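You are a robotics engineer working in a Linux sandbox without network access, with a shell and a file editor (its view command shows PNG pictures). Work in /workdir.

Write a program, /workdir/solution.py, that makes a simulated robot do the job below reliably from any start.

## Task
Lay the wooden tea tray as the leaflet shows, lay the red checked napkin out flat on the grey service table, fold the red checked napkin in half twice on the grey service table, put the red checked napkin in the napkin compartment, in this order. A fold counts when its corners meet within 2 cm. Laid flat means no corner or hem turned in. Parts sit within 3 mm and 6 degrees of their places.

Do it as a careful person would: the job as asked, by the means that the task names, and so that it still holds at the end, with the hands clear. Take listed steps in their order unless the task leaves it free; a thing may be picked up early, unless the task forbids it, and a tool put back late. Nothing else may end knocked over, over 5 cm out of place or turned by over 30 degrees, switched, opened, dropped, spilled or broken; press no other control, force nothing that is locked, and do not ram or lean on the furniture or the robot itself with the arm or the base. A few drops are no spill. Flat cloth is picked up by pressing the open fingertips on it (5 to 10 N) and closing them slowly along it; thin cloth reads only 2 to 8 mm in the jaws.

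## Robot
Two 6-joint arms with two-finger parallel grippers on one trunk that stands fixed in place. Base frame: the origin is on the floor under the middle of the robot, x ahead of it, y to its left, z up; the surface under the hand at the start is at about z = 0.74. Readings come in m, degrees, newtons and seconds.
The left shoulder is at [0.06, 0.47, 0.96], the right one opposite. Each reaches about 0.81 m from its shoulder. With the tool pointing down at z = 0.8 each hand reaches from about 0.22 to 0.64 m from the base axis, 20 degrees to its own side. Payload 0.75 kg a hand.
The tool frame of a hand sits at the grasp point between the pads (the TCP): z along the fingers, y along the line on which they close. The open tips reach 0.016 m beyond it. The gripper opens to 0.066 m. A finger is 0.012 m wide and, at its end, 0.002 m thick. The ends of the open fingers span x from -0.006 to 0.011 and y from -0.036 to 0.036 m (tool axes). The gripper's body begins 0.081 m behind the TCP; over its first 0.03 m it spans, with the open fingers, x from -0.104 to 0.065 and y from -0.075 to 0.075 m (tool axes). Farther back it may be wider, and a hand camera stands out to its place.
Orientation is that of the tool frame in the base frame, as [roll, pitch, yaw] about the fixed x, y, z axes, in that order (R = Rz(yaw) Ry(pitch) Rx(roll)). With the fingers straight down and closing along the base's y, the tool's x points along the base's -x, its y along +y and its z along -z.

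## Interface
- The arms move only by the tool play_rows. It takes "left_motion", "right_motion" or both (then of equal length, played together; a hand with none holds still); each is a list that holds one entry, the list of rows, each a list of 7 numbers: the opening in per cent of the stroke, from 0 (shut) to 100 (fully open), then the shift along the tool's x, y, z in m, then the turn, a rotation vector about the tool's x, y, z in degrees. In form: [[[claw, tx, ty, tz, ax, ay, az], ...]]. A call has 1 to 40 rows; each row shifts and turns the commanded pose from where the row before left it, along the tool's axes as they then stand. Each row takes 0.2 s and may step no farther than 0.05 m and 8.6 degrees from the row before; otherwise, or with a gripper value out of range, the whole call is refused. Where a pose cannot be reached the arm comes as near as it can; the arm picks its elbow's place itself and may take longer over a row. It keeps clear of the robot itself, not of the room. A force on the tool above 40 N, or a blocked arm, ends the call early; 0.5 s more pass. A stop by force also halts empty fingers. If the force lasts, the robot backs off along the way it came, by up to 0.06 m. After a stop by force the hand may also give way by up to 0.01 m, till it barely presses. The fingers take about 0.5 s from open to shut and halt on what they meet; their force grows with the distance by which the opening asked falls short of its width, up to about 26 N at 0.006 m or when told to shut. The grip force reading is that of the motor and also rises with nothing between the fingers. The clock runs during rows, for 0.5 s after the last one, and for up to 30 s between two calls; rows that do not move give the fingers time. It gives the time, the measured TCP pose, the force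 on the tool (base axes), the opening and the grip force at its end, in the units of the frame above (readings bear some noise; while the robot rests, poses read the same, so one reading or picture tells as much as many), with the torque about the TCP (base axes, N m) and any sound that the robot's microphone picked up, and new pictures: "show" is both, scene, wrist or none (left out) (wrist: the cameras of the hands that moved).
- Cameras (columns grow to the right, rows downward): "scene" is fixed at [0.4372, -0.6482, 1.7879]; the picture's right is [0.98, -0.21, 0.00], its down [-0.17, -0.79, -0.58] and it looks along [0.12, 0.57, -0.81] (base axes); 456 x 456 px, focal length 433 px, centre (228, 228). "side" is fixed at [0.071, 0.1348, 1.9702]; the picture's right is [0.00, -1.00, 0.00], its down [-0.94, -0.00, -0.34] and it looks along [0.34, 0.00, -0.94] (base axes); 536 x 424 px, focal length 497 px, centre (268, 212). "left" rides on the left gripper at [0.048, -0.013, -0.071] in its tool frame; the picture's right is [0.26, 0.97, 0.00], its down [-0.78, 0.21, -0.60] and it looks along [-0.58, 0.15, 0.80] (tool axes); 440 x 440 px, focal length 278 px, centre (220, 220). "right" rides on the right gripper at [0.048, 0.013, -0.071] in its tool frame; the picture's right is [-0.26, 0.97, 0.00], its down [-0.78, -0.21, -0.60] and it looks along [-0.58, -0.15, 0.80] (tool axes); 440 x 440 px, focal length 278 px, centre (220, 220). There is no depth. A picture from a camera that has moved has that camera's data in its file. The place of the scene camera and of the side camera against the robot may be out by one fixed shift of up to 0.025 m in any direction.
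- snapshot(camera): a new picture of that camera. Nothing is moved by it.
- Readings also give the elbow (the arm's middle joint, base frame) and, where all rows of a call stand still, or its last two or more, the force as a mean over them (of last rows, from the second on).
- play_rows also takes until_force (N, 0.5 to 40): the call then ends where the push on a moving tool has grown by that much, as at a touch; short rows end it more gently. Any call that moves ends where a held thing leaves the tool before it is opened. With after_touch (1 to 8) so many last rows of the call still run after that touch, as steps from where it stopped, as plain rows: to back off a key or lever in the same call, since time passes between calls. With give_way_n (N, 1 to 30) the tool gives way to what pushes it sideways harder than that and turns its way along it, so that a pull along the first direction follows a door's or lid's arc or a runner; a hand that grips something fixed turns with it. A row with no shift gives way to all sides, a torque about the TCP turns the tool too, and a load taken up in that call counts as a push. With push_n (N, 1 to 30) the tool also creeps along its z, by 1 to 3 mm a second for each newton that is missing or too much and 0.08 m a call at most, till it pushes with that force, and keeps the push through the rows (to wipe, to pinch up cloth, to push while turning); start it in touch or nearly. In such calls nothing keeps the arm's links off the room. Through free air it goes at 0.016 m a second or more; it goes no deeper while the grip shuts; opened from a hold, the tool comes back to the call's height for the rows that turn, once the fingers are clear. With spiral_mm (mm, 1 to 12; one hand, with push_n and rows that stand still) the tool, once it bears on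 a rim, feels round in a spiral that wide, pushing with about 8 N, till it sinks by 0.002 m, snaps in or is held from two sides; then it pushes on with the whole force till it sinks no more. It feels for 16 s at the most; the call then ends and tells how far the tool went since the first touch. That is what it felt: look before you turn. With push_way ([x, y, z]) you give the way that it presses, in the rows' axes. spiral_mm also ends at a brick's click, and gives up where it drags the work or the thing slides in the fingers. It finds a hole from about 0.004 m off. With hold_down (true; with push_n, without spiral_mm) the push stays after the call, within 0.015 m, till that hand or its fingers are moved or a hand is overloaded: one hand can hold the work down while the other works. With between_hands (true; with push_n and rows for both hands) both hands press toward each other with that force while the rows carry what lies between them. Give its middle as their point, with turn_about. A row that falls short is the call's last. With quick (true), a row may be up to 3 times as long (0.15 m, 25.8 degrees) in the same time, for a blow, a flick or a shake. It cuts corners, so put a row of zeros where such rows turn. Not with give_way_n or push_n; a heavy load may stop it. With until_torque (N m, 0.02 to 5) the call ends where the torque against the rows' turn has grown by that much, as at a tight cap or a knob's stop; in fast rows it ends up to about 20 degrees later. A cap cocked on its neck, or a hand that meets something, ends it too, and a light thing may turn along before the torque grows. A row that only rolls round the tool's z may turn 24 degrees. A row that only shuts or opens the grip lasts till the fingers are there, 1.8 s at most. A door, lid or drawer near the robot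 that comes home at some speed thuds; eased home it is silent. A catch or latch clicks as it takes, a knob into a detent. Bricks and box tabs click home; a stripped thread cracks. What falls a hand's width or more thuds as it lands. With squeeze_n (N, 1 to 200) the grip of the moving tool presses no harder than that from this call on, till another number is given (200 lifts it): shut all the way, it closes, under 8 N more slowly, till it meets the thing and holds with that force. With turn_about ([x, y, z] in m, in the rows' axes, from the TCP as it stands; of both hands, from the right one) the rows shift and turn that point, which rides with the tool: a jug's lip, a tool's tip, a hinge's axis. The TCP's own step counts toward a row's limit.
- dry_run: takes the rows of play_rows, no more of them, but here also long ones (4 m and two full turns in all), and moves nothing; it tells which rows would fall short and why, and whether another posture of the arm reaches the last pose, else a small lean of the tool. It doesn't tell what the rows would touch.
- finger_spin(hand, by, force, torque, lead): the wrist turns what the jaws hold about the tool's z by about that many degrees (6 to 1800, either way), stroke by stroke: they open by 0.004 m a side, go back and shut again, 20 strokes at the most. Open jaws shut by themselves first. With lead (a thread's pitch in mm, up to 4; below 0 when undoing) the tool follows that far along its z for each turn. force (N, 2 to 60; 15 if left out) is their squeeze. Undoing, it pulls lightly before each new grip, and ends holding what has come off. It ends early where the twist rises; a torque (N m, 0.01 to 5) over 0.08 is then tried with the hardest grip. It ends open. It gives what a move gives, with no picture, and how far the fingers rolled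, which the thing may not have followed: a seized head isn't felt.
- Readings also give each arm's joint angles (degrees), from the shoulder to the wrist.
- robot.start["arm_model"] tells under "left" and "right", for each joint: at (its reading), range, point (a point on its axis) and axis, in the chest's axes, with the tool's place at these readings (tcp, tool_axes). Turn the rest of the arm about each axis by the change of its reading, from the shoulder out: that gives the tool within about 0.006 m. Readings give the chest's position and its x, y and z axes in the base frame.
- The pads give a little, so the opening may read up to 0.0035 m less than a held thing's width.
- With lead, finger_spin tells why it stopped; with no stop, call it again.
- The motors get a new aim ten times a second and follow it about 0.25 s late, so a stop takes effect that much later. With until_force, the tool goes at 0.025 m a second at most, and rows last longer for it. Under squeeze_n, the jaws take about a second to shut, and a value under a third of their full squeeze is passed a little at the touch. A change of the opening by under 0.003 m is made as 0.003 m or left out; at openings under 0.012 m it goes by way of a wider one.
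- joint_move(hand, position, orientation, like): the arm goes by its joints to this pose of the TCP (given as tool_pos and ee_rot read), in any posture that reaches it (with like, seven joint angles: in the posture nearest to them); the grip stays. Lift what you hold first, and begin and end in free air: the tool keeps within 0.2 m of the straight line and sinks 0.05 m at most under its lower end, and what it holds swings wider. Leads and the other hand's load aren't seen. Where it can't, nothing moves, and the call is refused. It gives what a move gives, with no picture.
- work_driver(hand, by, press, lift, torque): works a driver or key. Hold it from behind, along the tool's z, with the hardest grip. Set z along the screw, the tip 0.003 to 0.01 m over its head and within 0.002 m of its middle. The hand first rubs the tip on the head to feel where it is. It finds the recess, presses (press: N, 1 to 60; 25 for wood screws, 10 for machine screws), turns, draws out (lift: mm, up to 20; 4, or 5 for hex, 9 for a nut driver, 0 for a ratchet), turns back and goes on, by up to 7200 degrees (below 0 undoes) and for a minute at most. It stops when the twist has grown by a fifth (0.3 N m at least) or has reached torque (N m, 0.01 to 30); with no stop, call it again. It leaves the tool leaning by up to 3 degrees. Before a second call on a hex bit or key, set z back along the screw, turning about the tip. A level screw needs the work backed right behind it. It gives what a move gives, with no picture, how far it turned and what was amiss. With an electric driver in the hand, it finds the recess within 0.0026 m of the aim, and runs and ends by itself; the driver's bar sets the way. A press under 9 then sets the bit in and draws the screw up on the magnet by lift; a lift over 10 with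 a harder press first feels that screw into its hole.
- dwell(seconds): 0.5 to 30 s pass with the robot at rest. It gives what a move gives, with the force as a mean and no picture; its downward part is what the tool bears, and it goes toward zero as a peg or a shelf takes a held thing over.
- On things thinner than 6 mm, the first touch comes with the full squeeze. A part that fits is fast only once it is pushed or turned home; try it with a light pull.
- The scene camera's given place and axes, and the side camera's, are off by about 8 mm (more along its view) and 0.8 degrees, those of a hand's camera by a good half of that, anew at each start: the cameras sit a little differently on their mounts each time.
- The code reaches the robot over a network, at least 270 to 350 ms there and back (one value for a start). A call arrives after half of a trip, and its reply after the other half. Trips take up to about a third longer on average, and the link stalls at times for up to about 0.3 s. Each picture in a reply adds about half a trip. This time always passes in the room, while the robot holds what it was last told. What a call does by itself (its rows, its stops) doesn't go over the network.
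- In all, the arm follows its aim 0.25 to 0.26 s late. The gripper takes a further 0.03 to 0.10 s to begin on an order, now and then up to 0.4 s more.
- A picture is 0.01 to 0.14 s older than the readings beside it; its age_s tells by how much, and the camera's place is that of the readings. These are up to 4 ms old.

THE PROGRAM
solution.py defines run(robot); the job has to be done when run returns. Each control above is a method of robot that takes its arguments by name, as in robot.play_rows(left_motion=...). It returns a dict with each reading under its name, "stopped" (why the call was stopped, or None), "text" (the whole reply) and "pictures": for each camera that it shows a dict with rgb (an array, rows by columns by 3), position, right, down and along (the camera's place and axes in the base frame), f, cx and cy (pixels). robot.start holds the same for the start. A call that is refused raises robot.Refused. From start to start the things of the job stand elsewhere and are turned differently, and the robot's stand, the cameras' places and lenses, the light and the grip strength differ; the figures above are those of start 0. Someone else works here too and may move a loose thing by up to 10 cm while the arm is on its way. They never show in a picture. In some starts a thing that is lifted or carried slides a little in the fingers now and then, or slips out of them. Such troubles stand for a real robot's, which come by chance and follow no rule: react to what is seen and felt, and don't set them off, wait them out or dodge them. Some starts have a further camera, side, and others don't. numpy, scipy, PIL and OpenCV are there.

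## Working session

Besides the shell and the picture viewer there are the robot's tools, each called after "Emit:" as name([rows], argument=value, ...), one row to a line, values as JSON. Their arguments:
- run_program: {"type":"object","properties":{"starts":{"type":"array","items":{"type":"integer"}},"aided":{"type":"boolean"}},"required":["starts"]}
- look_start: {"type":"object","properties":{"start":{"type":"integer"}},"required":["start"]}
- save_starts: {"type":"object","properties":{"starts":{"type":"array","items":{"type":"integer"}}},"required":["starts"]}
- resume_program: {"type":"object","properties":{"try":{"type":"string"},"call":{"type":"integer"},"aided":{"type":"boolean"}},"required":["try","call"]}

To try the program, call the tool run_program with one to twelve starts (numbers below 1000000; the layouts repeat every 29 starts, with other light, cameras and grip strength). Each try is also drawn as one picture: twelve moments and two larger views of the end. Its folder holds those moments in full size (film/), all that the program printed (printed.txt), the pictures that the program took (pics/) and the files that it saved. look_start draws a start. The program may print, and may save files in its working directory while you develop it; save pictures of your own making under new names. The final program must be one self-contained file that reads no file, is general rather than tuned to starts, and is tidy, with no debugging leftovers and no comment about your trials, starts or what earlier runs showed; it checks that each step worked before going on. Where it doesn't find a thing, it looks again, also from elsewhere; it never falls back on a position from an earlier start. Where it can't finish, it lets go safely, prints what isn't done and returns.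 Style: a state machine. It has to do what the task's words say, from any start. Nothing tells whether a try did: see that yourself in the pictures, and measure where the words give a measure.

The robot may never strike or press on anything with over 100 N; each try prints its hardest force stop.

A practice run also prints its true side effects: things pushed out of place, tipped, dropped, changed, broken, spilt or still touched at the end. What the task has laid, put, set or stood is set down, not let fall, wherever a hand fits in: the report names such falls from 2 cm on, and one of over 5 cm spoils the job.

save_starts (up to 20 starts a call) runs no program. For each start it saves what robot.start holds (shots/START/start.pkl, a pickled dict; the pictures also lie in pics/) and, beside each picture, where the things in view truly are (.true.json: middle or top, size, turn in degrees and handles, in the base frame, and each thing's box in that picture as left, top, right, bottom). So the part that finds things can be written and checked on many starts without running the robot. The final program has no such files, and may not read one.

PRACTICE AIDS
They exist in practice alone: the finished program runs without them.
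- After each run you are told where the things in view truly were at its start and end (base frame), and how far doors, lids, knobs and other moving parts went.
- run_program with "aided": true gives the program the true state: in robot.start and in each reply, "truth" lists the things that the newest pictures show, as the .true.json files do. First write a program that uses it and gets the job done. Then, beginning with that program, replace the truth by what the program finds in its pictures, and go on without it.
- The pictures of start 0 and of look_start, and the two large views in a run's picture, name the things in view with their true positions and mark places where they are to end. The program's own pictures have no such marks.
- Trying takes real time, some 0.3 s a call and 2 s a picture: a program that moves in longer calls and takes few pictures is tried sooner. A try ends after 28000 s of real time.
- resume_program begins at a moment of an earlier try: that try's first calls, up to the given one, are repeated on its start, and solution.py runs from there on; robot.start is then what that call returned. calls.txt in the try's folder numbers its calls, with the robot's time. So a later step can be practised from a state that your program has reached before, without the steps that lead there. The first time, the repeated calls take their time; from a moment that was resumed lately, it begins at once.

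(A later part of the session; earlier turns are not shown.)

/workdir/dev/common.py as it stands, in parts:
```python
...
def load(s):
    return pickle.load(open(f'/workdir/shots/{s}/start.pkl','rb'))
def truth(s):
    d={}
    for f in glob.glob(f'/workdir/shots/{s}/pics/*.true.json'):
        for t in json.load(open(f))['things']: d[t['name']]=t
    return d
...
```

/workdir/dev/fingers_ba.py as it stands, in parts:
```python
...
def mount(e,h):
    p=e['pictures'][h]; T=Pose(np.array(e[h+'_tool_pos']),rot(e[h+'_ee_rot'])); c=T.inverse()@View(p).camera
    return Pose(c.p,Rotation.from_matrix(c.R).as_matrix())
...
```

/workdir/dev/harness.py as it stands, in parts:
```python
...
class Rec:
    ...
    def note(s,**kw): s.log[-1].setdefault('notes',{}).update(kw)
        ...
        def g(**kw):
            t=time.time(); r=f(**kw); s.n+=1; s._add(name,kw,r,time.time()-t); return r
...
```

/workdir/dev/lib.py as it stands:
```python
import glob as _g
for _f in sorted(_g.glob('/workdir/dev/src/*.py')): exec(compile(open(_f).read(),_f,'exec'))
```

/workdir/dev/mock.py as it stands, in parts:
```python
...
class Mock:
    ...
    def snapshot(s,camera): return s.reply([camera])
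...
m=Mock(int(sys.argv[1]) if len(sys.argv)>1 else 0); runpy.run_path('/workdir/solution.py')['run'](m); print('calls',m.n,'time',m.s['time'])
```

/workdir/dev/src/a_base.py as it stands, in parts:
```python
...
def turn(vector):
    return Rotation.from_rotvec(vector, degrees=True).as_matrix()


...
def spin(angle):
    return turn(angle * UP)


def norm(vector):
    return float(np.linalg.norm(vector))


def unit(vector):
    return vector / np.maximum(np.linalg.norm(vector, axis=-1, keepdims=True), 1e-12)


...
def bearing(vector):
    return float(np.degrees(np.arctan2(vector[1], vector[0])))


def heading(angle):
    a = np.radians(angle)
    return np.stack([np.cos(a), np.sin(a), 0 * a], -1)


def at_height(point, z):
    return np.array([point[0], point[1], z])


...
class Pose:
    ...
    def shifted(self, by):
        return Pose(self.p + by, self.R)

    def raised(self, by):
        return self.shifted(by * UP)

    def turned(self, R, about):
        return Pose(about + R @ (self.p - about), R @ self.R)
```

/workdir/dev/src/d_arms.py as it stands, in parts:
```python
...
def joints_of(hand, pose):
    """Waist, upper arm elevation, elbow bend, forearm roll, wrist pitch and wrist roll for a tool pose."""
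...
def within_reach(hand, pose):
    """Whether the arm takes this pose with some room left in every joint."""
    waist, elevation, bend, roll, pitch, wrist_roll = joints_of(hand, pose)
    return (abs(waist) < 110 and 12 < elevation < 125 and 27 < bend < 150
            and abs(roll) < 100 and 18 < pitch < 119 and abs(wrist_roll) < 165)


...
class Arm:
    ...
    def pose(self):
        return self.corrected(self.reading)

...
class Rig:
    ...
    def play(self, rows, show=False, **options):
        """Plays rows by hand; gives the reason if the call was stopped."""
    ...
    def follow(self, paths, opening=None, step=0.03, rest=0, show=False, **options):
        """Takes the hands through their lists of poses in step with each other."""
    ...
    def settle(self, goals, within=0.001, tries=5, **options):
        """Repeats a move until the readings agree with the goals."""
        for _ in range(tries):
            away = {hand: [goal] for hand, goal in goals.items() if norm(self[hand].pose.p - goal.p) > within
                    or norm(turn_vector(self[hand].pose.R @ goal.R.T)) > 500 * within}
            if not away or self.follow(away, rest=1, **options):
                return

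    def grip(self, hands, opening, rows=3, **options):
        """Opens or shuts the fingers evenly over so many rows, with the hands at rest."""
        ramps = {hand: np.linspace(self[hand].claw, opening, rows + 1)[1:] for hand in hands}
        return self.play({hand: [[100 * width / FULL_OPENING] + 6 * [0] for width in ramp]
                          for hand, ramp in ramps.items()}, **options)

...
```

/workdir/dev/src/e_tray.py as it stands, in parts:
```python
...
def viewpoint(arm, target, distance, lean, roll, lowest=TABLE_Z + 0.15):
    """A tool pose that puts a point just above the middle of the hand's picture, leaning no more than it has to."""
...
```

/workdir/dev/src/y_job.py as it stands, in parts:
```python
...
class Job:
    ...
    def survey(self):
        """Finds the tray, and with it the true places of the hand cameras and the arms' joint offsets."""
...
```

View /workdir/view/a.png

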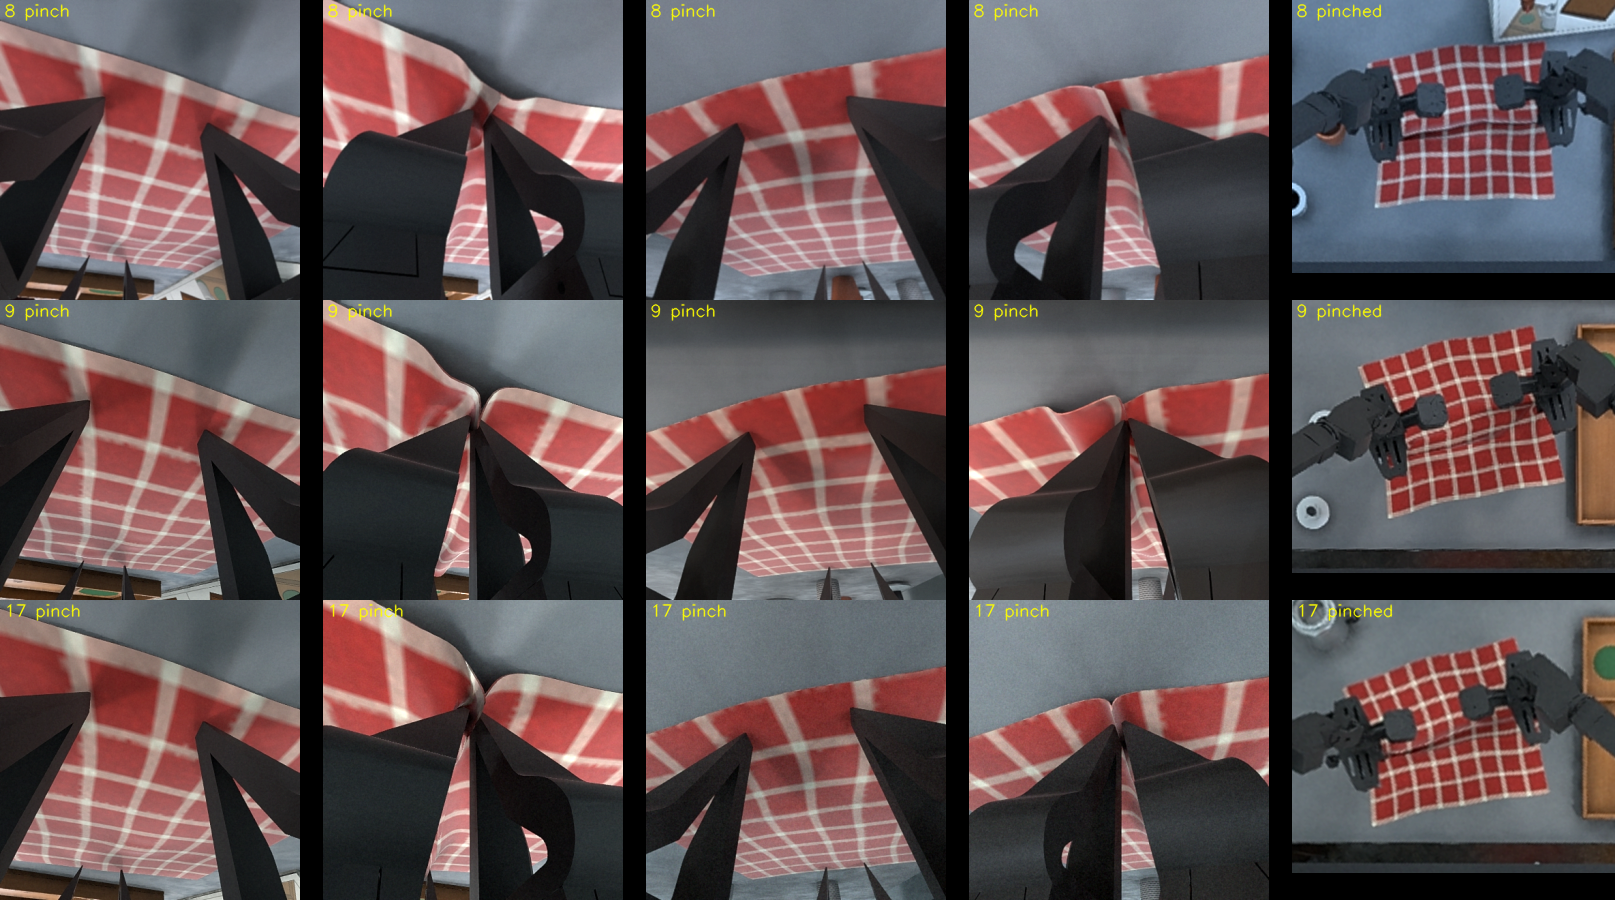

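```bash
cd /workdir/dev; cat > xp.py <<'E'
"""cloth experiments"""
from lib import *
import os,sys,glob,pickle
np.set_printoptions(precision=3,suppress=True)
MOCK=os.getcwd()=='/tmp/mock'
def start_no(): 
    import re; m=re.search(r'start(\d+)',os.getcwd()); return int(m.group(1)) if m else int(sys.argv[1])
def level_axes(forward,lean): return spin(forward)@turn([0,-lean,0])@DOWN
def tip_pose(point,R): return Pose(point-R@TIP,R)
def reaching(hand,point,R,about,tilt=0):
    for t in sorted(range(-55,56,1),key=lambda a:abs(a-tilt)):
        P=tip_pose(point,turn(about*t)@R)
        if within_reach(hand,P) and joints_of(hand,P)[2]>33: return P
    print('  NO TILT',hand,point); return tip_pose(point,R)
def pair(c,beta,sep,z,leans=(0,0),flip=False,free=True):
    c=at_height(c,TABLE_Z+z); A={'left':level_axes(beta,-leans[0]) if flip else level_axes(beta+180,leans[0]),'right':level_axes(beta,leans[1])}
    P={h:c+sg*sep/2*heading(beta) for h,sg in zip(HANDS,(1,-1))}
    return {h:reaching(h,P[h],A[h],heading(beta)) if free else tip_pose(P[h],A[h]) for h in HANDS}
def lay(end,way,beta,sep,leans0,leans1,travel,top,flip=False,low=.012):
    mix=lambda x,y,a:np.array(x)*(1-a)+np.array(y)*a
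    return [pair(at_height(end,0)-way*travel*(1-a),beta,sep,low+(top-low)*b,mix(leans0,leans1,a),flip) for a,b in((0,1),(.25,.8),(.55,.48),(.8,.18),(1,0))]
class X(Job):
    def __init__(s,robot):
        super().__init__(robot); s.r=robot
    def N(s): return s.r.truth['red checked napkin']
    def C(s): return np.array(s.N()['own_corners'])
    def snap(s,tag,cams=('side','scene')):
        s.r.tag=tag
        for c in cams:
            if c in s.r.start['pictures']: s.r.snapshot(camera=c)
        C=s.C(); d=lambda i,j:round(norm(C[i]-C[j])*1000)
        print(tag,C[:,:2].tolist(),'top',s.N()['top_z'],'open',s.N()['lies_open'],'d',[d(0,1),d(1,2),d(2,3),d(3,0),d(0,2),d(1,3)])
    def roll(s,h): return np.degrees(s.rig[h].pose.R[2,1])
    def state(s,tag,hands,stop=None):
        print(' ',tag,*['%s z%.1f r%.1f w%.1f f%.0f F%.0f |'%(h[0],(s.rig[h].pose(TIP)[2]-.74)*1000,s.roll(h),s.rig[h].opening*1000,s.rig[h].squeeze,s.rig[h].force[2]) for h in hands],(stop or '')[:70])
    def pinch(s,G,width=0.05,push=6,rows=8,tag='pinch',ff=.8):
        rig=s.rig; s.r.tag=tag
        for h in G:
            if not within_reach(h,G[h]): print('  UNREACH',h,joints_of(h,G[h]))
        st=rig.follow({h:[G[h].raised(.12),G[h].raised(.03)] for h in G},opening=width,rest=1,show=True)
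        if st: print('  ST',st)
        rig.settle({h:G[h].raised(.015) for h in G},within=.0015,tries=2)
        pre={h:G[h].turned(turn(ff*heading(90+bearing(G[h].p-SHOULDERS[h]))),G[h](TIP)) for h in G}
        st=rig.follow({h:[G[h].raised(.004),pre[h].raised(-.006)] for h in G},step=.007,rest=1); s.state('down',G,st)
        way=list(map(float,unit(sum(g.R.T@-UP for g in G.values()))))
        st=rig.grip(G,width,3,push_n=push,push_way=way); s.state('press',G,st)
        for k in range(2):
            if max(abs(s.roll(h)) for h in G)<.25: break
            R={}
            for h in G:
                ax=rig[h].pose.R.T@unit(np.cross(rig[h].pose.R[:,1],UP)); r=s.roll(h); v=-ax*(r+.2*np.sign(r))*(abs(r)>=.25)
                R[h]=[[100*width/FULL_OPENING,*(TIP-turn(v)@TIP),*v]]+2*[[100*width/FULL_OPENING]+6*[0]]
            st=rig.play(R,push_n=push,push_way=way); s.state('level',G,st)
        ramp=list(np.linspace(width,.0125,rows+1)[1:])+[0,0]
        st=rig.play({h:[[100*w/FULL_OPENING]+6*[0] for w in ramp] for h in G},push_n=push,push_way=way,show=True); s.state('shut',G,st)
        for h in G: rig[h].direction[1]=-1
        s.tips={h:rig[h].pose(TIP) for h in G}
        st=rig.follow({h:[Pose(at_height(rig[h].pose.p,G[h].p[2]+.03),G[h].R)] for h in G},opening=0,step=.008,rest=1,show=True); s.state('lifted',G,st)
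        return all(rig[h].opening>.0007 for h in G)
    def keys(s,K,tag,step=.02,cams=('scene',),**kw):
        s.r.tag=tag; st=s.rig.follow({h:[k[h] for k in K] for h in K[0]},step=step,show=True,**kw); s.state(tag,K[0],st); s.snap(tag,cams)
    def let_go(s,G,way,tag):
        rig=s.rig; s.r.tag=tag
        rig.grip(G,.022,1)
        rig.follow({h:[G[h].shifted(.012*way).raised(.006),G[h].shifted(.03*way).raised(.025),G[h].shifted(.02*way).raised(.13)] for h in G},step=.012)
    def hover(s,tag,c=(.38,.05)):
        s.r.tag=tag; P=pair(np.array(c),90,.36,.25,(0,0))
        s.rig.follow({h:[P[h]] for h in P},opening=FULL_OPENING,rest=1,show=True)
        s.snap(tag)
    def calib(s):
        for f in sorted(glob.glob(f'/workdir/runs/*_start{start_no()}/log.pkl'))[::-1]:
            try: n=[e['notes'] for e in pickle.load(open(f,'rb')) if isinstance(e,dict) and 'cal' in e.get('notes',{})][-1]
            except Exception: continue
            for h in HANDS: a=s.rig[h]; a.offsets,a.shift,p,R=n['cal'][h]; a.mount=Pose(p,R)
            s.tray=Pose(*n['tray']); s.r.note(**n); return
        if MOCK: s.tray=Pose(np.array([.44,-.28,.74]))
        s.survey(); T=s.r.truth.get('wooden tea tray')
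        print('tray',(s.tray.p-T['centre'])[:2]*1000,bearing(s.tray.R[:,0])); s.r.note(cal={h:(s.rig[h].offsets,s.rig[h].shift,s.rig[h].mount.p,s.rig[h].mount.R) for h in HANDS},tray=(s.tray.p,s.tray.R))
E
cat > ../solution.py <<'E'
import sys; sys.path.insert(0,'/workdir/dev')
from harness import wrap as hwrap
from xp import *
def main(robot):
    s=X(robot); s.calib(); rig=s.rig; k=start_no()
    s.hover('start',(.42,.05)); C=s.C(); C[:,2]=TABLE_Z
    o=np.argsort(C[:,1]); ML,MR=C[o[2:]].mean(0),C[o[:2]].mean(0); b0=bearing(ML-MR); c0=(ML+MR)/2-.004*heading(b0)
    width,push={8:(.045,5),9:(.045,5),15:(.045,8),17:(.045,8),21:(.055,5),25:(.055,5),37:(.055,8),38:(.055,8),44:(.045,11),46:(.05,3),50:(.04,6),54:(.04,9)}[k]
    sep=.28
    ok=s.pinch(pair(c0,b0,sep,0,(8,8),free=False),width,push); s.snap('pinched')
    if not ok: print('no pinch'); return
    sep=norm(s.tips['left']-s.tips['right'])
    x0=max(.27,s.tray.p[0]-.176); end=np.array([x0+.03,.065]); way=heading(186); K=lay(end,way,96,sep,(10,25),(0,5),.25,.16)
    s.keys([pair(c0,b0,sep,.16,(12,18)),K[0]],'F1 hang',rest=1)
    s.keys(K[1:],'F1 low',rest=1); s.let_go(K[-1],way,'F1 done'); s.hover('F1 done')
    C=s.C(); C[:,2]=TABLE_Z; o=np.argsort(C[:,1]); A,B=C[o[2:]].mean(0),C[o[:2]].mean(0); b2=bearing(A-B)-90; u=heading(b2)
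    M=(A+B)/2; depth=.152
    if MOCK: b2=6; u=heading(6); M=at_height(end,TABLE_Z)+.135*u
    far=M-.02*u; near=M-(depth-.012)*u; sep=norm(far-near); c=(far+near)/2
    L=(8,33)
    ok=s.pinch(pair(c,b2,sep,0,L,True,False),width,push,tag='pinch2'); s.snap('pinched2')
    if not ok: print('no pinch2'); return
    sep=norm(s.tips['left']-s.tips['right']); way=heading(b2-90)
    K=lay(c+.125*way,way,b2,sep,L,L,.23,.16,True)
    s.keys([pair(c,b2,sep,.16,L,True),K[0]],'F2 hang',rest=1)
    s.keys(K[1:],'F2 low',rest=1); s.let_go(K[-1],way,'F2 done'); s.hover('F2 done',(.36,.0))
    rig.go('left',PARKED['left'])
    spine=c+(.125+.015)*way; P=at_height(spine-(width/2+.01)*way,TABLE_Z)
    def one(p,z,b=0): return {'right':tip_pose(at_height(p,TABLE_Z+z),level_axes(b,5))}
    ok=s.pinch(one(P,0,b2),width,push,tag='pinch3'); s.snap('pinched3')
    if not ok: print('no pinch3'); return
    c=s.tray(COMPARTMENT); Y=np.array([0,1,0])
    s.keys([one(c+.15*Y,.06),one(c+.06*Y,.06)],'C hang')
    K=[one(c-.02*Y,.045),one(c-.07*Y,.022)]; s.keys(K,'C low',rest=1); s.let_go(K[-1],-.6*Y,'C done')
    rig.go('right',viewpoint(rig['right'],c,.28,0,0),opening=FULL_OPENING,rest=1,show=True); rig.go('right',PARKED['right']); s.snap('C done')
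    print('done')
run=hwrap(main)
E
python3 mock.py 9 2>&1 | tail -8; grep -E "UNR|NO T" /tmp/mock/out.txt;python3 mock.py 8 2>&1 | tail -8; grep -E "UNR|NO T" /tmp/mock/out.txt
```

```text
done | real 1
calls 62 time 107.60000000000002
done | real 1
calls 61 time 106.40000000000002
```

Emit:
run_program(starts=[8,9,15,17,21,25,37,38,44,46,50,54], aided=true)

```text
start 8: the program ran to its end; ended at 136 s after 60 calls; force stops 0; side effects: none; picture: runs/010_start8/film.png
truly, at the start (base frame, m): small steel teapot middle [0.56, 0.443, 0.78], turned 32.0 degrees; tea infuser middle [0.292, 0.388, 0.764], turned -69.0 degrees; teapot lid middle [0.387, 0.442, 0.755], turned -68.0 degrees; clay cup middle [0.42, 0.318, 0.771], turned -158.0 degrees; red checked napkin middle [0.433, 0.08, 0.741], its own corners [[0.254, 0.235, 0.741], [0.279, -0.087, 0.741], [0.601, -0.069, 0.744], [0.576, 0.253, 0.741]], 100% lying open; grey service table top [0.52, 0.04, 0.74], turned -90.0 degrees; napkin compartment top [0.319, -0.305, 0.746], turned -90.0 degrees; wooden tea tray middle [0.388, -0.305, 0.753], turned -90.0 degrees
truly, at the end (base frame, m): small steel teapot middle [0.56, 0.443, 0.78], turned 32.0 degrees; tea infuser middle [0.292, 0.388, 0.764], turned -69.0 degrees; teapot lid middle [0.387, 0.442, 0.755], turned -68.0 degrees; clay cup middle [0.42, 0.318, 0.771], turned -158.0 degrees; red checked napkin middle [0.3, -0.299, 0.758], its own corners [[0.274, -0.171, 0.785], [0.271, -0.158, 0.787], [0.399, -0.26, 0.747], [0.375, -0.27, 0.748]], 33% lying open; grey service table top [0.52, 0.04, 0.74], turned -90.0 degrees; napkin compartment top [0.319, -0.305, 0.746], turned -90.0 degrees; wooden tea tray middle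 [0.388, -0.305, 0.753], turned -90.0 degrees; arm hub middle [0.445, -0.825, 0.752], turned -90.0 degrees
done | real 541

start 9: the program ran to its end; ended at 132 s after 57 calls; force stops 0; side effects: none; picture: runs/010_start9/film.png
truly, at the start (base frame, m): small steel teapot middle [0.533, 0.534, 0.78], turned -125.0 degrees; tea infuser middle [0.425, 0.307, 0.764], turned 35.0 degrees; teapot lid middle [0.285, 0.337, 0.755], turned 0.0 degrees; clay cup middle [0.36, 0.516, 0.771], turned 153.0 degrees; red checked napkin middle [0.439, 0.065, 0.74], its own corners [[0.236, 0.186, 0.741], [0.317, -0.126, 0.741], [0.631, -0.052, 0.741], [0.55, 0.261, 0.741]], 100% lying open; grey service table top [0.57, 0.09, 0.74], turned -90.0 degrees; napkin compartment top [0.369, -0.255, 0.746], turned -90.0 degrees; wooden tea tray middle [0.438, -0.255, 0.753], turned -90.0 degrees
truly, at the end (base frame, m): small steel teapot middle [0.533, 0.534, 0.78], turned -125.0 degrees; tea infuser middle [0.425, 0.307, 0.764], turned 35.0 degrees; teapot lid middle [0.285, 0.337, 0.755], turned 0.0 degrees; clay cup middle [0.36, 0.516, 0.771], turned 153.0 degrees; red checked napkin middle [0.356, -0.218, 0.757], its own corners [[0.379, -0.087, 0.774], [0.285, -0.132, 0.741], [0.468, -0.159, 0.753], [0.443, -0.221, 0.753]], 35% lying open; grey service table top [0.57, 0.09, 0.74], turned -90.0 degrees; napkin compartment top [0.369, -0.255, 0.746], turned -90.0 degrees; wooden tea tray middle [0.438, -0.255, 0.753], turned -90.0 degrees; locking collar middle [0.405, -0.82, 0.747], turned -90.0 degrees; arm hub middle [0.495, -0.775, 0.752], turned -90.0 degrees
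done | real 456

start 15: the program ran to its end; ended at 69 s after 33 calls; force stops 0; side effects: bt napkin is still touched; picture: runs/010_start15/film.png
truly, at the start (base frame, m): small steel teapot middle [0.591, 0.38, 0.78], turned -140.0 degrees; tea infuser middle [0.345, 0.328, 0.764], turned -103.0 degrees; teapot lid middle [0.457, 0.404, 0.755], turned -177.0 degrees; clay cup middle [0.439, 0.546, 0.771], turned 44.0 degrees; red checked napkin middle [0.467, 0.069, 0.74], its own corners [[0.267, 0.196, 0.741], [0.339, -0.119, 0.741], [0.655, -0.053, 0.746], [0.583, 0.262, 0.741]], 100% lying open; grey service table top [0.57, 0.09, 0.74], turned -90.0 degrees; napkin compartment top [0.369, -0.255, 0.746], turned -90.0 degrees; wooden tea tray middle [0.438, -0.255, 0.753], turned -90.0 degrees
truly, at the end (base frame, m): small steel teapot middle [0.591, 0.38, 0.78], turned -140.0 degrees; tea infuser middle [0.345, 0.328, 0.764], turned -103.0 degrees; teapot lid middle [0.457, 0.404, 0.755], turned -177.0 degrees; clay cup middle [0.439, 0.546, 0.771], turned 44.0 degrees; red checked napkin middle [0.377, 0.075, 0.746], its own corners [[0.447, 0.225, 0.741], [0.456, -0.066, 0.741], [0.476, -0.049, 0.741], [0.458, 0.212, 0.741]], 49% lying open; grey service table top [0.57, 0.09, 0.74], turned -90.0 degrees; napkin compartment top [0.369, -0.255, 0.746], turned -90.0 degrees; wooden tea tray middle [0.438, -0.255, 0.753], turned -90.0 degrees; tea tray leaflet middle [0.745, -0.227, 0.873], turned -87.0 degrees
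no pinch2 | real 226

start 17: the program ran to its end; ended at 130 s after 60 calls; force stops 0; side effects: none; picture: runs/010_start17/film.png
truly, at the start (base frame, m): small steel teapot middle [0.604, 0.325, 0.78], turned -82.0 degrees; tea infuser middle [0.387, 0.353, 0.764], turned -89.0 degrees; teapot lid middle [0.368, 0.518, 0.755], turned 15.0 degrees; clay cup middle [0.497, 0.596, 0.771], turned 27.0 degrees; red checked napkin middle [0.412, 0.103, 0.74], its own corners [[0.209, 0.225, 0.74], [0.289, -0.088, 0.741], [0.604, -0.014, 0.741], [0.523, 0.299, 0.741]], 100% lying open; grey service table top [0.57, 0.09, 0.74], turned -90.0 degrees; napkin compartment top [0.369, -0.255, 0.746], turned -90.0 degrees; wooden tea tray middle [0.438, -0.255, 0.753], turned -90.0 degrees
truly, at the end (base frame, m): small steel teapot middle [0.604, 0.325, 0.78], turned -82.0 degrees; tea infuser middle [0.387, 0.353, 0.764], turned -89.0 degrees; teapot lid middle [0.368, 0.518, 0.755], turned 15.0 degrees; clay cup middle [0.497, 0.596, 0.771], turned 27.0 degrees; red checked napkin middle [0.355, -0.225, 0.755], its own corners [[0.34, -0.08, 0.77], [0.301, -0.108, 0.741], [0.468, -0.17, 0.757], [0.45, -0.212, 0.748]], 37% lying open; grey service table top [0.57, 0.09, 0.74], turned -90.0 degrees; napkin compartment top [0.369, -0.255, 0.746], turned -90.0 degrees; wooden tea tray middle [0.438, -0.255, 0.753], turned -90.0 degrees; locking collar middle [0.405, -0.82, 0.747], turned -90.0 degrees; arm hub middle [0.495, -0.775, 0.752], turned -90.0 degrees
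done | real 471

start 21: the program ran to its end; ended at 138 s after 60 calls; force stops 0; side effects: none; picture: runs/010_start21/film.png
truly, at the start (base frame, m): small steel teapot middle [0.552, 0.508, 0.78], turned -7.0 degrees; tea infuser middle [0.471, 0.34, 0.764], turned 47.0 degrees; teapot lid middle [0.632, 0.29, 0.755], turned 68.0 degrees; clay cup middle [0.289, 0.48, 0.771], turned 123.0 degrees; red checked napkin middle [0.453, 0.127, 0.74], its own corners [[0.279, 0.287, 0.741], [0.294, -0.035, 0.741], [0.617, -0.027, 0.741], [0.602, 0.296, 0.741]], 100% lying open; grey service table top [0.57, 0.09, 0.74], turned -90.0 degrees; napkin compartment top [0.369, -0.255, 0.746], turned -90.0 degrees; wooden tea tray middle [0.438, -0.255, 0.753], turned -90.0 degrees
truly, at the end (base frame, m): small steel teapot middle [0.552, 0.508, 0.78], turned -7.0 degrees; tea infuser middle [0.471, 0.34, 0.764], turned 47.0 degrees; teapot lid middle [0.632, 0.29, 0.755], turned 68.0 degrees; clay cup middle [0.289, 0.48, 0.771], turned 123.0 degrees; red checked napkin middle [0.361, -0.293, 0.755], its own corners [[0.373, -0.184, 0.747], [0.362, -0.183, 0.748], [0.463, -0.239, 0.747], [0.458, -0.236, 0.747]], 29% lying open; grey service table top [0.57, 0.09, 0.74], turned -90.0 degrees; napkin compartment top [0.369, -0.255, 0.746], turned -90.0 degrees; wooden tea tray middle [0.438, -0.255, 0.753], turned -90.0 degrees; locking collar middle [0.405, -0.82, 0.747], turned -90.0 degrees; arm hub middle [0.495, -0.775, 0.752], turned -90.0 degrees
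done | real 447

start 25: the program ran to its end; ended at 135 s after 59 calls; force stops 0; side effects: none; picture: runs/010_start25/film.png
truly, at the start (base frame, m): small steel teapot middle [0.621, 0.435, 0.78], turned 65.0 degrees; tea infuser middle [0.486, 0.322, 0.764], turned 172.0 degrees; teapot lid middle [0.316, 0.312, 0.755], turned 99.0 degrees; clay cup middle [0.493, 0.578, 0.771], turned -99.0 degrees; red checked napkin middle [0.468, 0.088, 0.74], its own corners [[0.337, 0.285, 0.741], [0.276, -0.033, 0.741], [0.592, -0.1, 0.741], [0.653, 0.217, 0.741]], 100% lying open; grey service table top [0.57, 0.09, 0.74], turned -90.0 degrees; napkin compartment top [0.369, -0.255, 0.746], turned -90.0 degrees; wooden tea tray middle [0.438, -0.255, 0.753], turned -90.0 degrees
truly, at the end (base frame, m): small steel teapot middle [0.621, 0.435, 0.78], turned 65.0 degrees; tea infuser middle [0.486, 0.322, 0.764], turned 172.0 degrees; teapot lid middle [0.316, 0.312, 0.755], turned 99.0 degrees; clay cup middle [0.493, 0.578, 0.771], turned -99.0 degrees; red checked napkin middle [0.365, -0.276, 0.753], its own corners [[0.402, -0.167, 0.748], [0.4, -0.172, 0.747], [0.468, -0.22, 0.747], [0.429, -0.224, 0.748]], 26% lying open; grey service table top [0.57, 0.09, 0.74], turned -90.0 degrees; napkin compartment top [0.369, -0.255, 0.746], turned -90.0 degrees; wooden tea tray middle [0.438, -0.255, 0.753], turned -90.0 degrees; locking collar middle [0.405, -0.82, 0.747], turned -90.0 degrees; arm hub middle [0.495, -0.775, 0.752], turned -90.0 degrees
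done | real 475

start 37: the program ran to its end; ended at 197 s after 68 calls; force stops 0; side effects: none; picture: runs/010_start37/film.png
truly, at the start (base frame, m): small steel teapot middle [0.56, 0.443, 0.78], turned 32.0 degrees; tea infuser middle [0.292, 0.388, 0.764], turned -69.0 degrees; teapot lid middle [0.387, 0.442, 0.755], turned -68.0 degrees; clay cup middle [0.42, 0.318, 0.771], turned -158.0 degrees; red checked napkin middle [0.433, 0.08, 0.741], its own corners [[0.254, 0.235, 0.741], [0.279, -0.087, 0.741], [0.601, -0.069, 0.744], [0.576, 0.253, 0.741]], 100% lying open; grey service table top [0.52, 0.04, 0.74], turned -90.0 degrees; napkin compartment top [0.319, -0.305, 0.746], turned -90.0 degrees; wooden tea tray middle [0.388, -0.305, 0.753], turned -90.0 degrees
truly, at the end (base frame, m): small steel teapot middle [0.56, 0.443, 0.78], turned 32.0 degrees; tea infuser middle [0.292, 0.388, 0.764], turned -69.0 degrees; teapot lid middle [0.387, 0.442, 0.755], turned -68.0 degrees; clay cup middle [0.42, 0.318, 0.771], turned -158.0 degrees; red checked napkin middle [0.321, -0.279, 0.754], its own corners [[0.349, -0.175, 0.781], [0.375, -0.176, 0.781], [0.396, -0.179, 0.778], [0.35, -0.262, 0.749]], 34% lying open; grey service table top [0.52, 0.04, 0.74], turned -90.0 degrees; napkin compartment top [0.319, -0.305, 0.746], turned -90.0 degrees; wooden tea tray middle [0.388, -0.305, 0.753], turned -90.0 degrees; arm hub middle [0.445, -0.825, 0.752], turned -90.0 degrees
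done | real 548

start 38: the program ran to its end; ended at 186 s after 69 calls; force stops 0; side effects: none; picture: runs/010_start38/film.png
truly, at the start (base frame, m): small steel teapot middle [0.533, 0.534, 0.78], turned -125.0 degrees; tea infuser middle [0.425, 0.307, 0.764], turned 35.0 degrees; teapot lid middle [0.285, 0.337, 0.755], turned 0.0 degrees; clay cup middle [0.36, 0.516, 0.771], turned 153.0 degrees; red checked napkin middle [0.439, 0.065, 0.74], its own corners [[0.236, 0.186, 0.741], [0.317, -0.126, 0.741], [0.631, -0.052, 0.741], [0.55, 0.261, 0.741]], 100% lying open; grey service table top [0.57, 0.09, 0.74], turned -90.0 degrees; napkin compartment top [0.369, -0.255, 0.746], turned -90.0 degrees; wooden tea tray middle [0.438, -0.255, 0.753], turned -90.0 degrees
truly, at the end (base frame, m): small steel teapot middle [0.533, 0.534, 0.78], turned -125.0 degrees; tea infuser middle [0.425, 0.307, 0.764], turned 35.0 degrees; teapot lid middle [0.285, 0.337, 0.755], turned 0.0 degrees; clay cup middle [0.36, 0.516, 0.771], turned 153.0 degrees; red checked napkin middle [0.372, -0.22, 0.758], its own corners [[0.405, -0.103, 0.775], [0.305, -0.132, 0.741], [0.482, -0.156, 0.779], [0.418, -0.213, 0.747]], 36% lying open; grey service table top [0.57, 0.09, 0.74], turned -90.0 degrees; napkin compartment top [0.369, -0.255, 0.746], turned -90.0 degrees; wooden tea tray middle [0.438, -0.255, 0.753], turned -90.0 degrees; locking collar middle [0.405, -0.82, 0.747], turned -90.0 degrees; arm hub middle [0.495, -0.775, 0.752], turned -90.0 degrees
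done | real 543

start 44: the program ran to its end; ended at 185 s after 71 calls; force stops 0; side effects: none; picture: runs/010_start44/film.png
truly, at the start (base frame, m): small steel teapot middle [0.591, 0.38, 0.78], turned -140.0 degrees; tea infuser middle [0.345, 0.328, 0.764], turned -103.0 degrees; teapot lid middle [0.457, 0.404, 0.755], turned -177.0 degrees; clay cup middle [0.439, 0.546, 0.771], turned 44.0 degrees; red checked napkin middle [0.467, 0.069, 0.74], its own corners [[0.267, 0.196, 0.741], [0.339, -0.119, 0.741], [0.655, -0.053, 0.746], [0.583, 0.262, 0.741]], 100% lying open; grey service table top [0.57, 0.09, 0.74], turned -90.0 degrees; napkin compartment top [0.369, -0.255, 0.746], turned -90.0 degrees; wooden tea tray middle [0.438, -0.255, 0.753], turned -90.0 degrees
truly, at the end (base frame, m): small steel teapot middle [0.591, 0.38, 0.78], turned -140.0 degrees; tea infuser middle [0.345, 0.328, 0.764], turned -103.0 degrees; teapot lid middle [0.457, 0.404, 0.755], turned -177.0 degrees; clay cup middle [0.439, 0.546, 0.771], turned 44.0 degrees; red checked napkin middle [0.346, -0.268, 0.757], its own corners [[0.277, -0.132, 0.768], [0.338, -0.171, 0.747], [0.41, -0.203, 0.75], [0.441, -0.216, 0.747]], 28% lying open; grey service table top [0.57, 0.09, 0.74], turned -90.0 degrees; napkin compartment top [0.369, -0.255, 0.746], turned -90.0 degrees; wooden tea tray middle [0.438, -0.255, 0.753], turned -90.0 degrees; locking collar middle [0.405, -0.82, 0.747], turned -90.0 degrees; arm hub middle [0.495, -0.775, 0.752], turned -90.0 degrees
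done | real 502

start 46: the program ran to its end; ended at 212 s after 73 calls; force stops 0; side effects: none; picture: runs/010_start46/film.png
truly, at the start (base frame, m): small steel teapot middle [0.604, 0.325, 0.78], turned -82.0 degrees; tea infuser middle [0.387, 0.353, 0.764], turned -89.0 degrees; teapot lid middle [0.368, 0.518, 0.755], turned 15.0 degrees; clay cup middle [0.497, 0.596, 0.771], turned 27.0 degrees; red checked napkin middle [0.412, 0.103, 0.74], its own corners [[0.209, 0.225, 0.74], [0.289, -0.088, 0.741], [0.604, -0.014, 0.741], [0.523, 0.299, 0.741]], 100% lying open; grey service table top [0.57, 0.09, 0.74], turned -90.0 degrees; napkin compartment top [0.369, -0.255, 0.746], turned -90.0 degrees; wooden tea tray middle [0.438, -0.255, 0.753], turned -90.0 degrees
truly, at the end (base frame, m): small steel teapot middle [0.604, 0.325, 0.78], turned -82.0 degrees; tea infuser middle [0.387, 0.353, 0.764], turned -89.0 degrees; teapot lid middle [0.368, 0.518, 0.755], turned 15.0 degrees; clay cup middle [0.497, 0.596, 0.771], turned 27.0 degrees; red checked napkin middle [0.364, -0.232, 0.752], its own corners [[0.367, -0.107, 0.775], [0.358, -0.113, 0.763], [0.454, -0.15, 0.747], [0.427, -0.194, 0.747]], 34% lying open; grey service table top [0.57, 0.09, 0.74], turned -90.0 degrees; napkin compartment top [0.369, -0.255, 0.746], turned -90.0 degrees; wooden tea tray middle [0.438, -0.255, 0.753], turned -90.0 degrees; locking collar middle [0.405, -0.82, 0.747], turned -90.0 degrees; arm hub middle [0.495, -0.775, 0.752], turned -90.0 degrees
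done | real 633

start 50: the program ran to its end; ended at 164 s after 58 calls; force stops 0; side effects: none; picture: runs/010_start50/film.png
truly, at the start (base frame, m): small steel teapot middle [0.552, 0.508, 0.78], turned -7.0 degrees; tea infuser middle [0.471, 0.34, 0.764], turned 47.0 degrees; teapot lid middle [0.632, 0.29, 0.755], turned 68.0 degrees; clay cup middle [0.289, 0.48, 0.771], turned 123.0 degrees; red checked napkin middle [0.453, 0.127, 0.74], its own corners [[0.279, 0.287, 0.741], [0.294, -0.035, 0.741], [0.617, -0.027, 0.741], [0.602, 0.296, 0.741]], 100% lying open; grey service table top [0.57, 0.09, 0.74], turned -90.0 degrees; napkin compartment top [0.369, -0.255, 0.746], turned -90.0 degrees; wooden tea tray middle [0.438, -0.255, 0.753], turned -90.0 degrees; tea tray leaflet middle [0.768, 0.002, 0.873], turned -86.0 degrees
truly, at the end (base frame, m): small steel teapot middle [0.552, 0.508, 0.78], turned -7.0 degrees; tea infuser middle [0.471, 0.34, 0.764], turned 47.0 degrees; teapot lid middle [0.632, 0.29, 0.755], turned 68.0 degrees; clay cup middle [0.289, 0.48, 0.771], turned 123.0 degrees; red checked napkin middle [0.339, 0.032, 0.748], its own corners [[0.306, 0.168, 0.741], [0.289, 0.058, 0.741], [0.442, 0.085, 0.741], [0.443, 0.102, 0.741]], 34% lying open; grey service table top [0.57, 0.09, 0.74], turned -90.0 degrees; napkin compartment top [0.369, -0.255, 0.746], turned -90.0 degrees; wooden tea tray middle [0.438, -0.255, 0.753], turned -90.0 degrees; tea tray leaflet middle [0.768, 0.002, 0.873], turned -86.0 degrees
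no pinch3 | real 438

start 54: the program ran to its end; ended at 193 s after 69 calls; force stops 0; side effects: none; picture: runs/010_start54/film.png
truly, at the start (base frame, m): small steel teapot middle [0.621, 0.435, 0.78], turned 65.0 degrees; tea infuser middle [0.486, 0.322, 0.764], turned 172.0 degrees; teapot lid middle [0.316, 0.312, 0.755], turned 99.0 degrees; clay cup middle [0.493, 0.578, 0.771], turned -99.0 degrees; red checked napkin middle [0.468, 0.088, 0.74], its own corners [[0.337, 0.285, 0.741], [0.276, -0.033, 0.741], [0.592, -0.1, 0.741], [0.653, 0.217, 0.741]], 100% lying open; grey service table top [0.57, 0.09, 0.74], turned -90.0 degrees; napkin compartment top [0.369, -0.255, 0.746], turned -90.0 degrees; wooden tea tray middle [0.438, -0.255, 0.753], turned -90.0 degrees
truly, at the end (base frame, m): small steel teapot middle [0.621, 0.435, 0.78], turned 65.0 degrees; tea infuser middle [0.486, 0.322, 0.764], turned 172.0 degrees; teapot lid middle [0.316, 0.312, 0.755], turned 99.0 degrees; clay cup middle [0.493, 0.578, 0.771], turned -99.0 degrees; red checked napkin middle [0.335, -0.274, 0.76], its own corners [[0.202, -0.173, 0.718], [0.319, -0.178, 0.747], [0.432, -0.231, 0.747], [0.403, -0.198, 0.747]], 30% lying open; grey service table top [0.57, 0.09, 0.74], turned -90.0 degrees; napkin compartment top [0.369, -0.255, 0.746], turned -90.0 degrees; wooden tea tray middle [0.438, -0.255, 0.753], turned -90.0 degrees; locking collar middle [0.405, -0.82, 0.747], turned -90.0 degrees; arm hub middle [0.495, -0.775, 0.752], turned -90.0 degrees
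done | real 536
```

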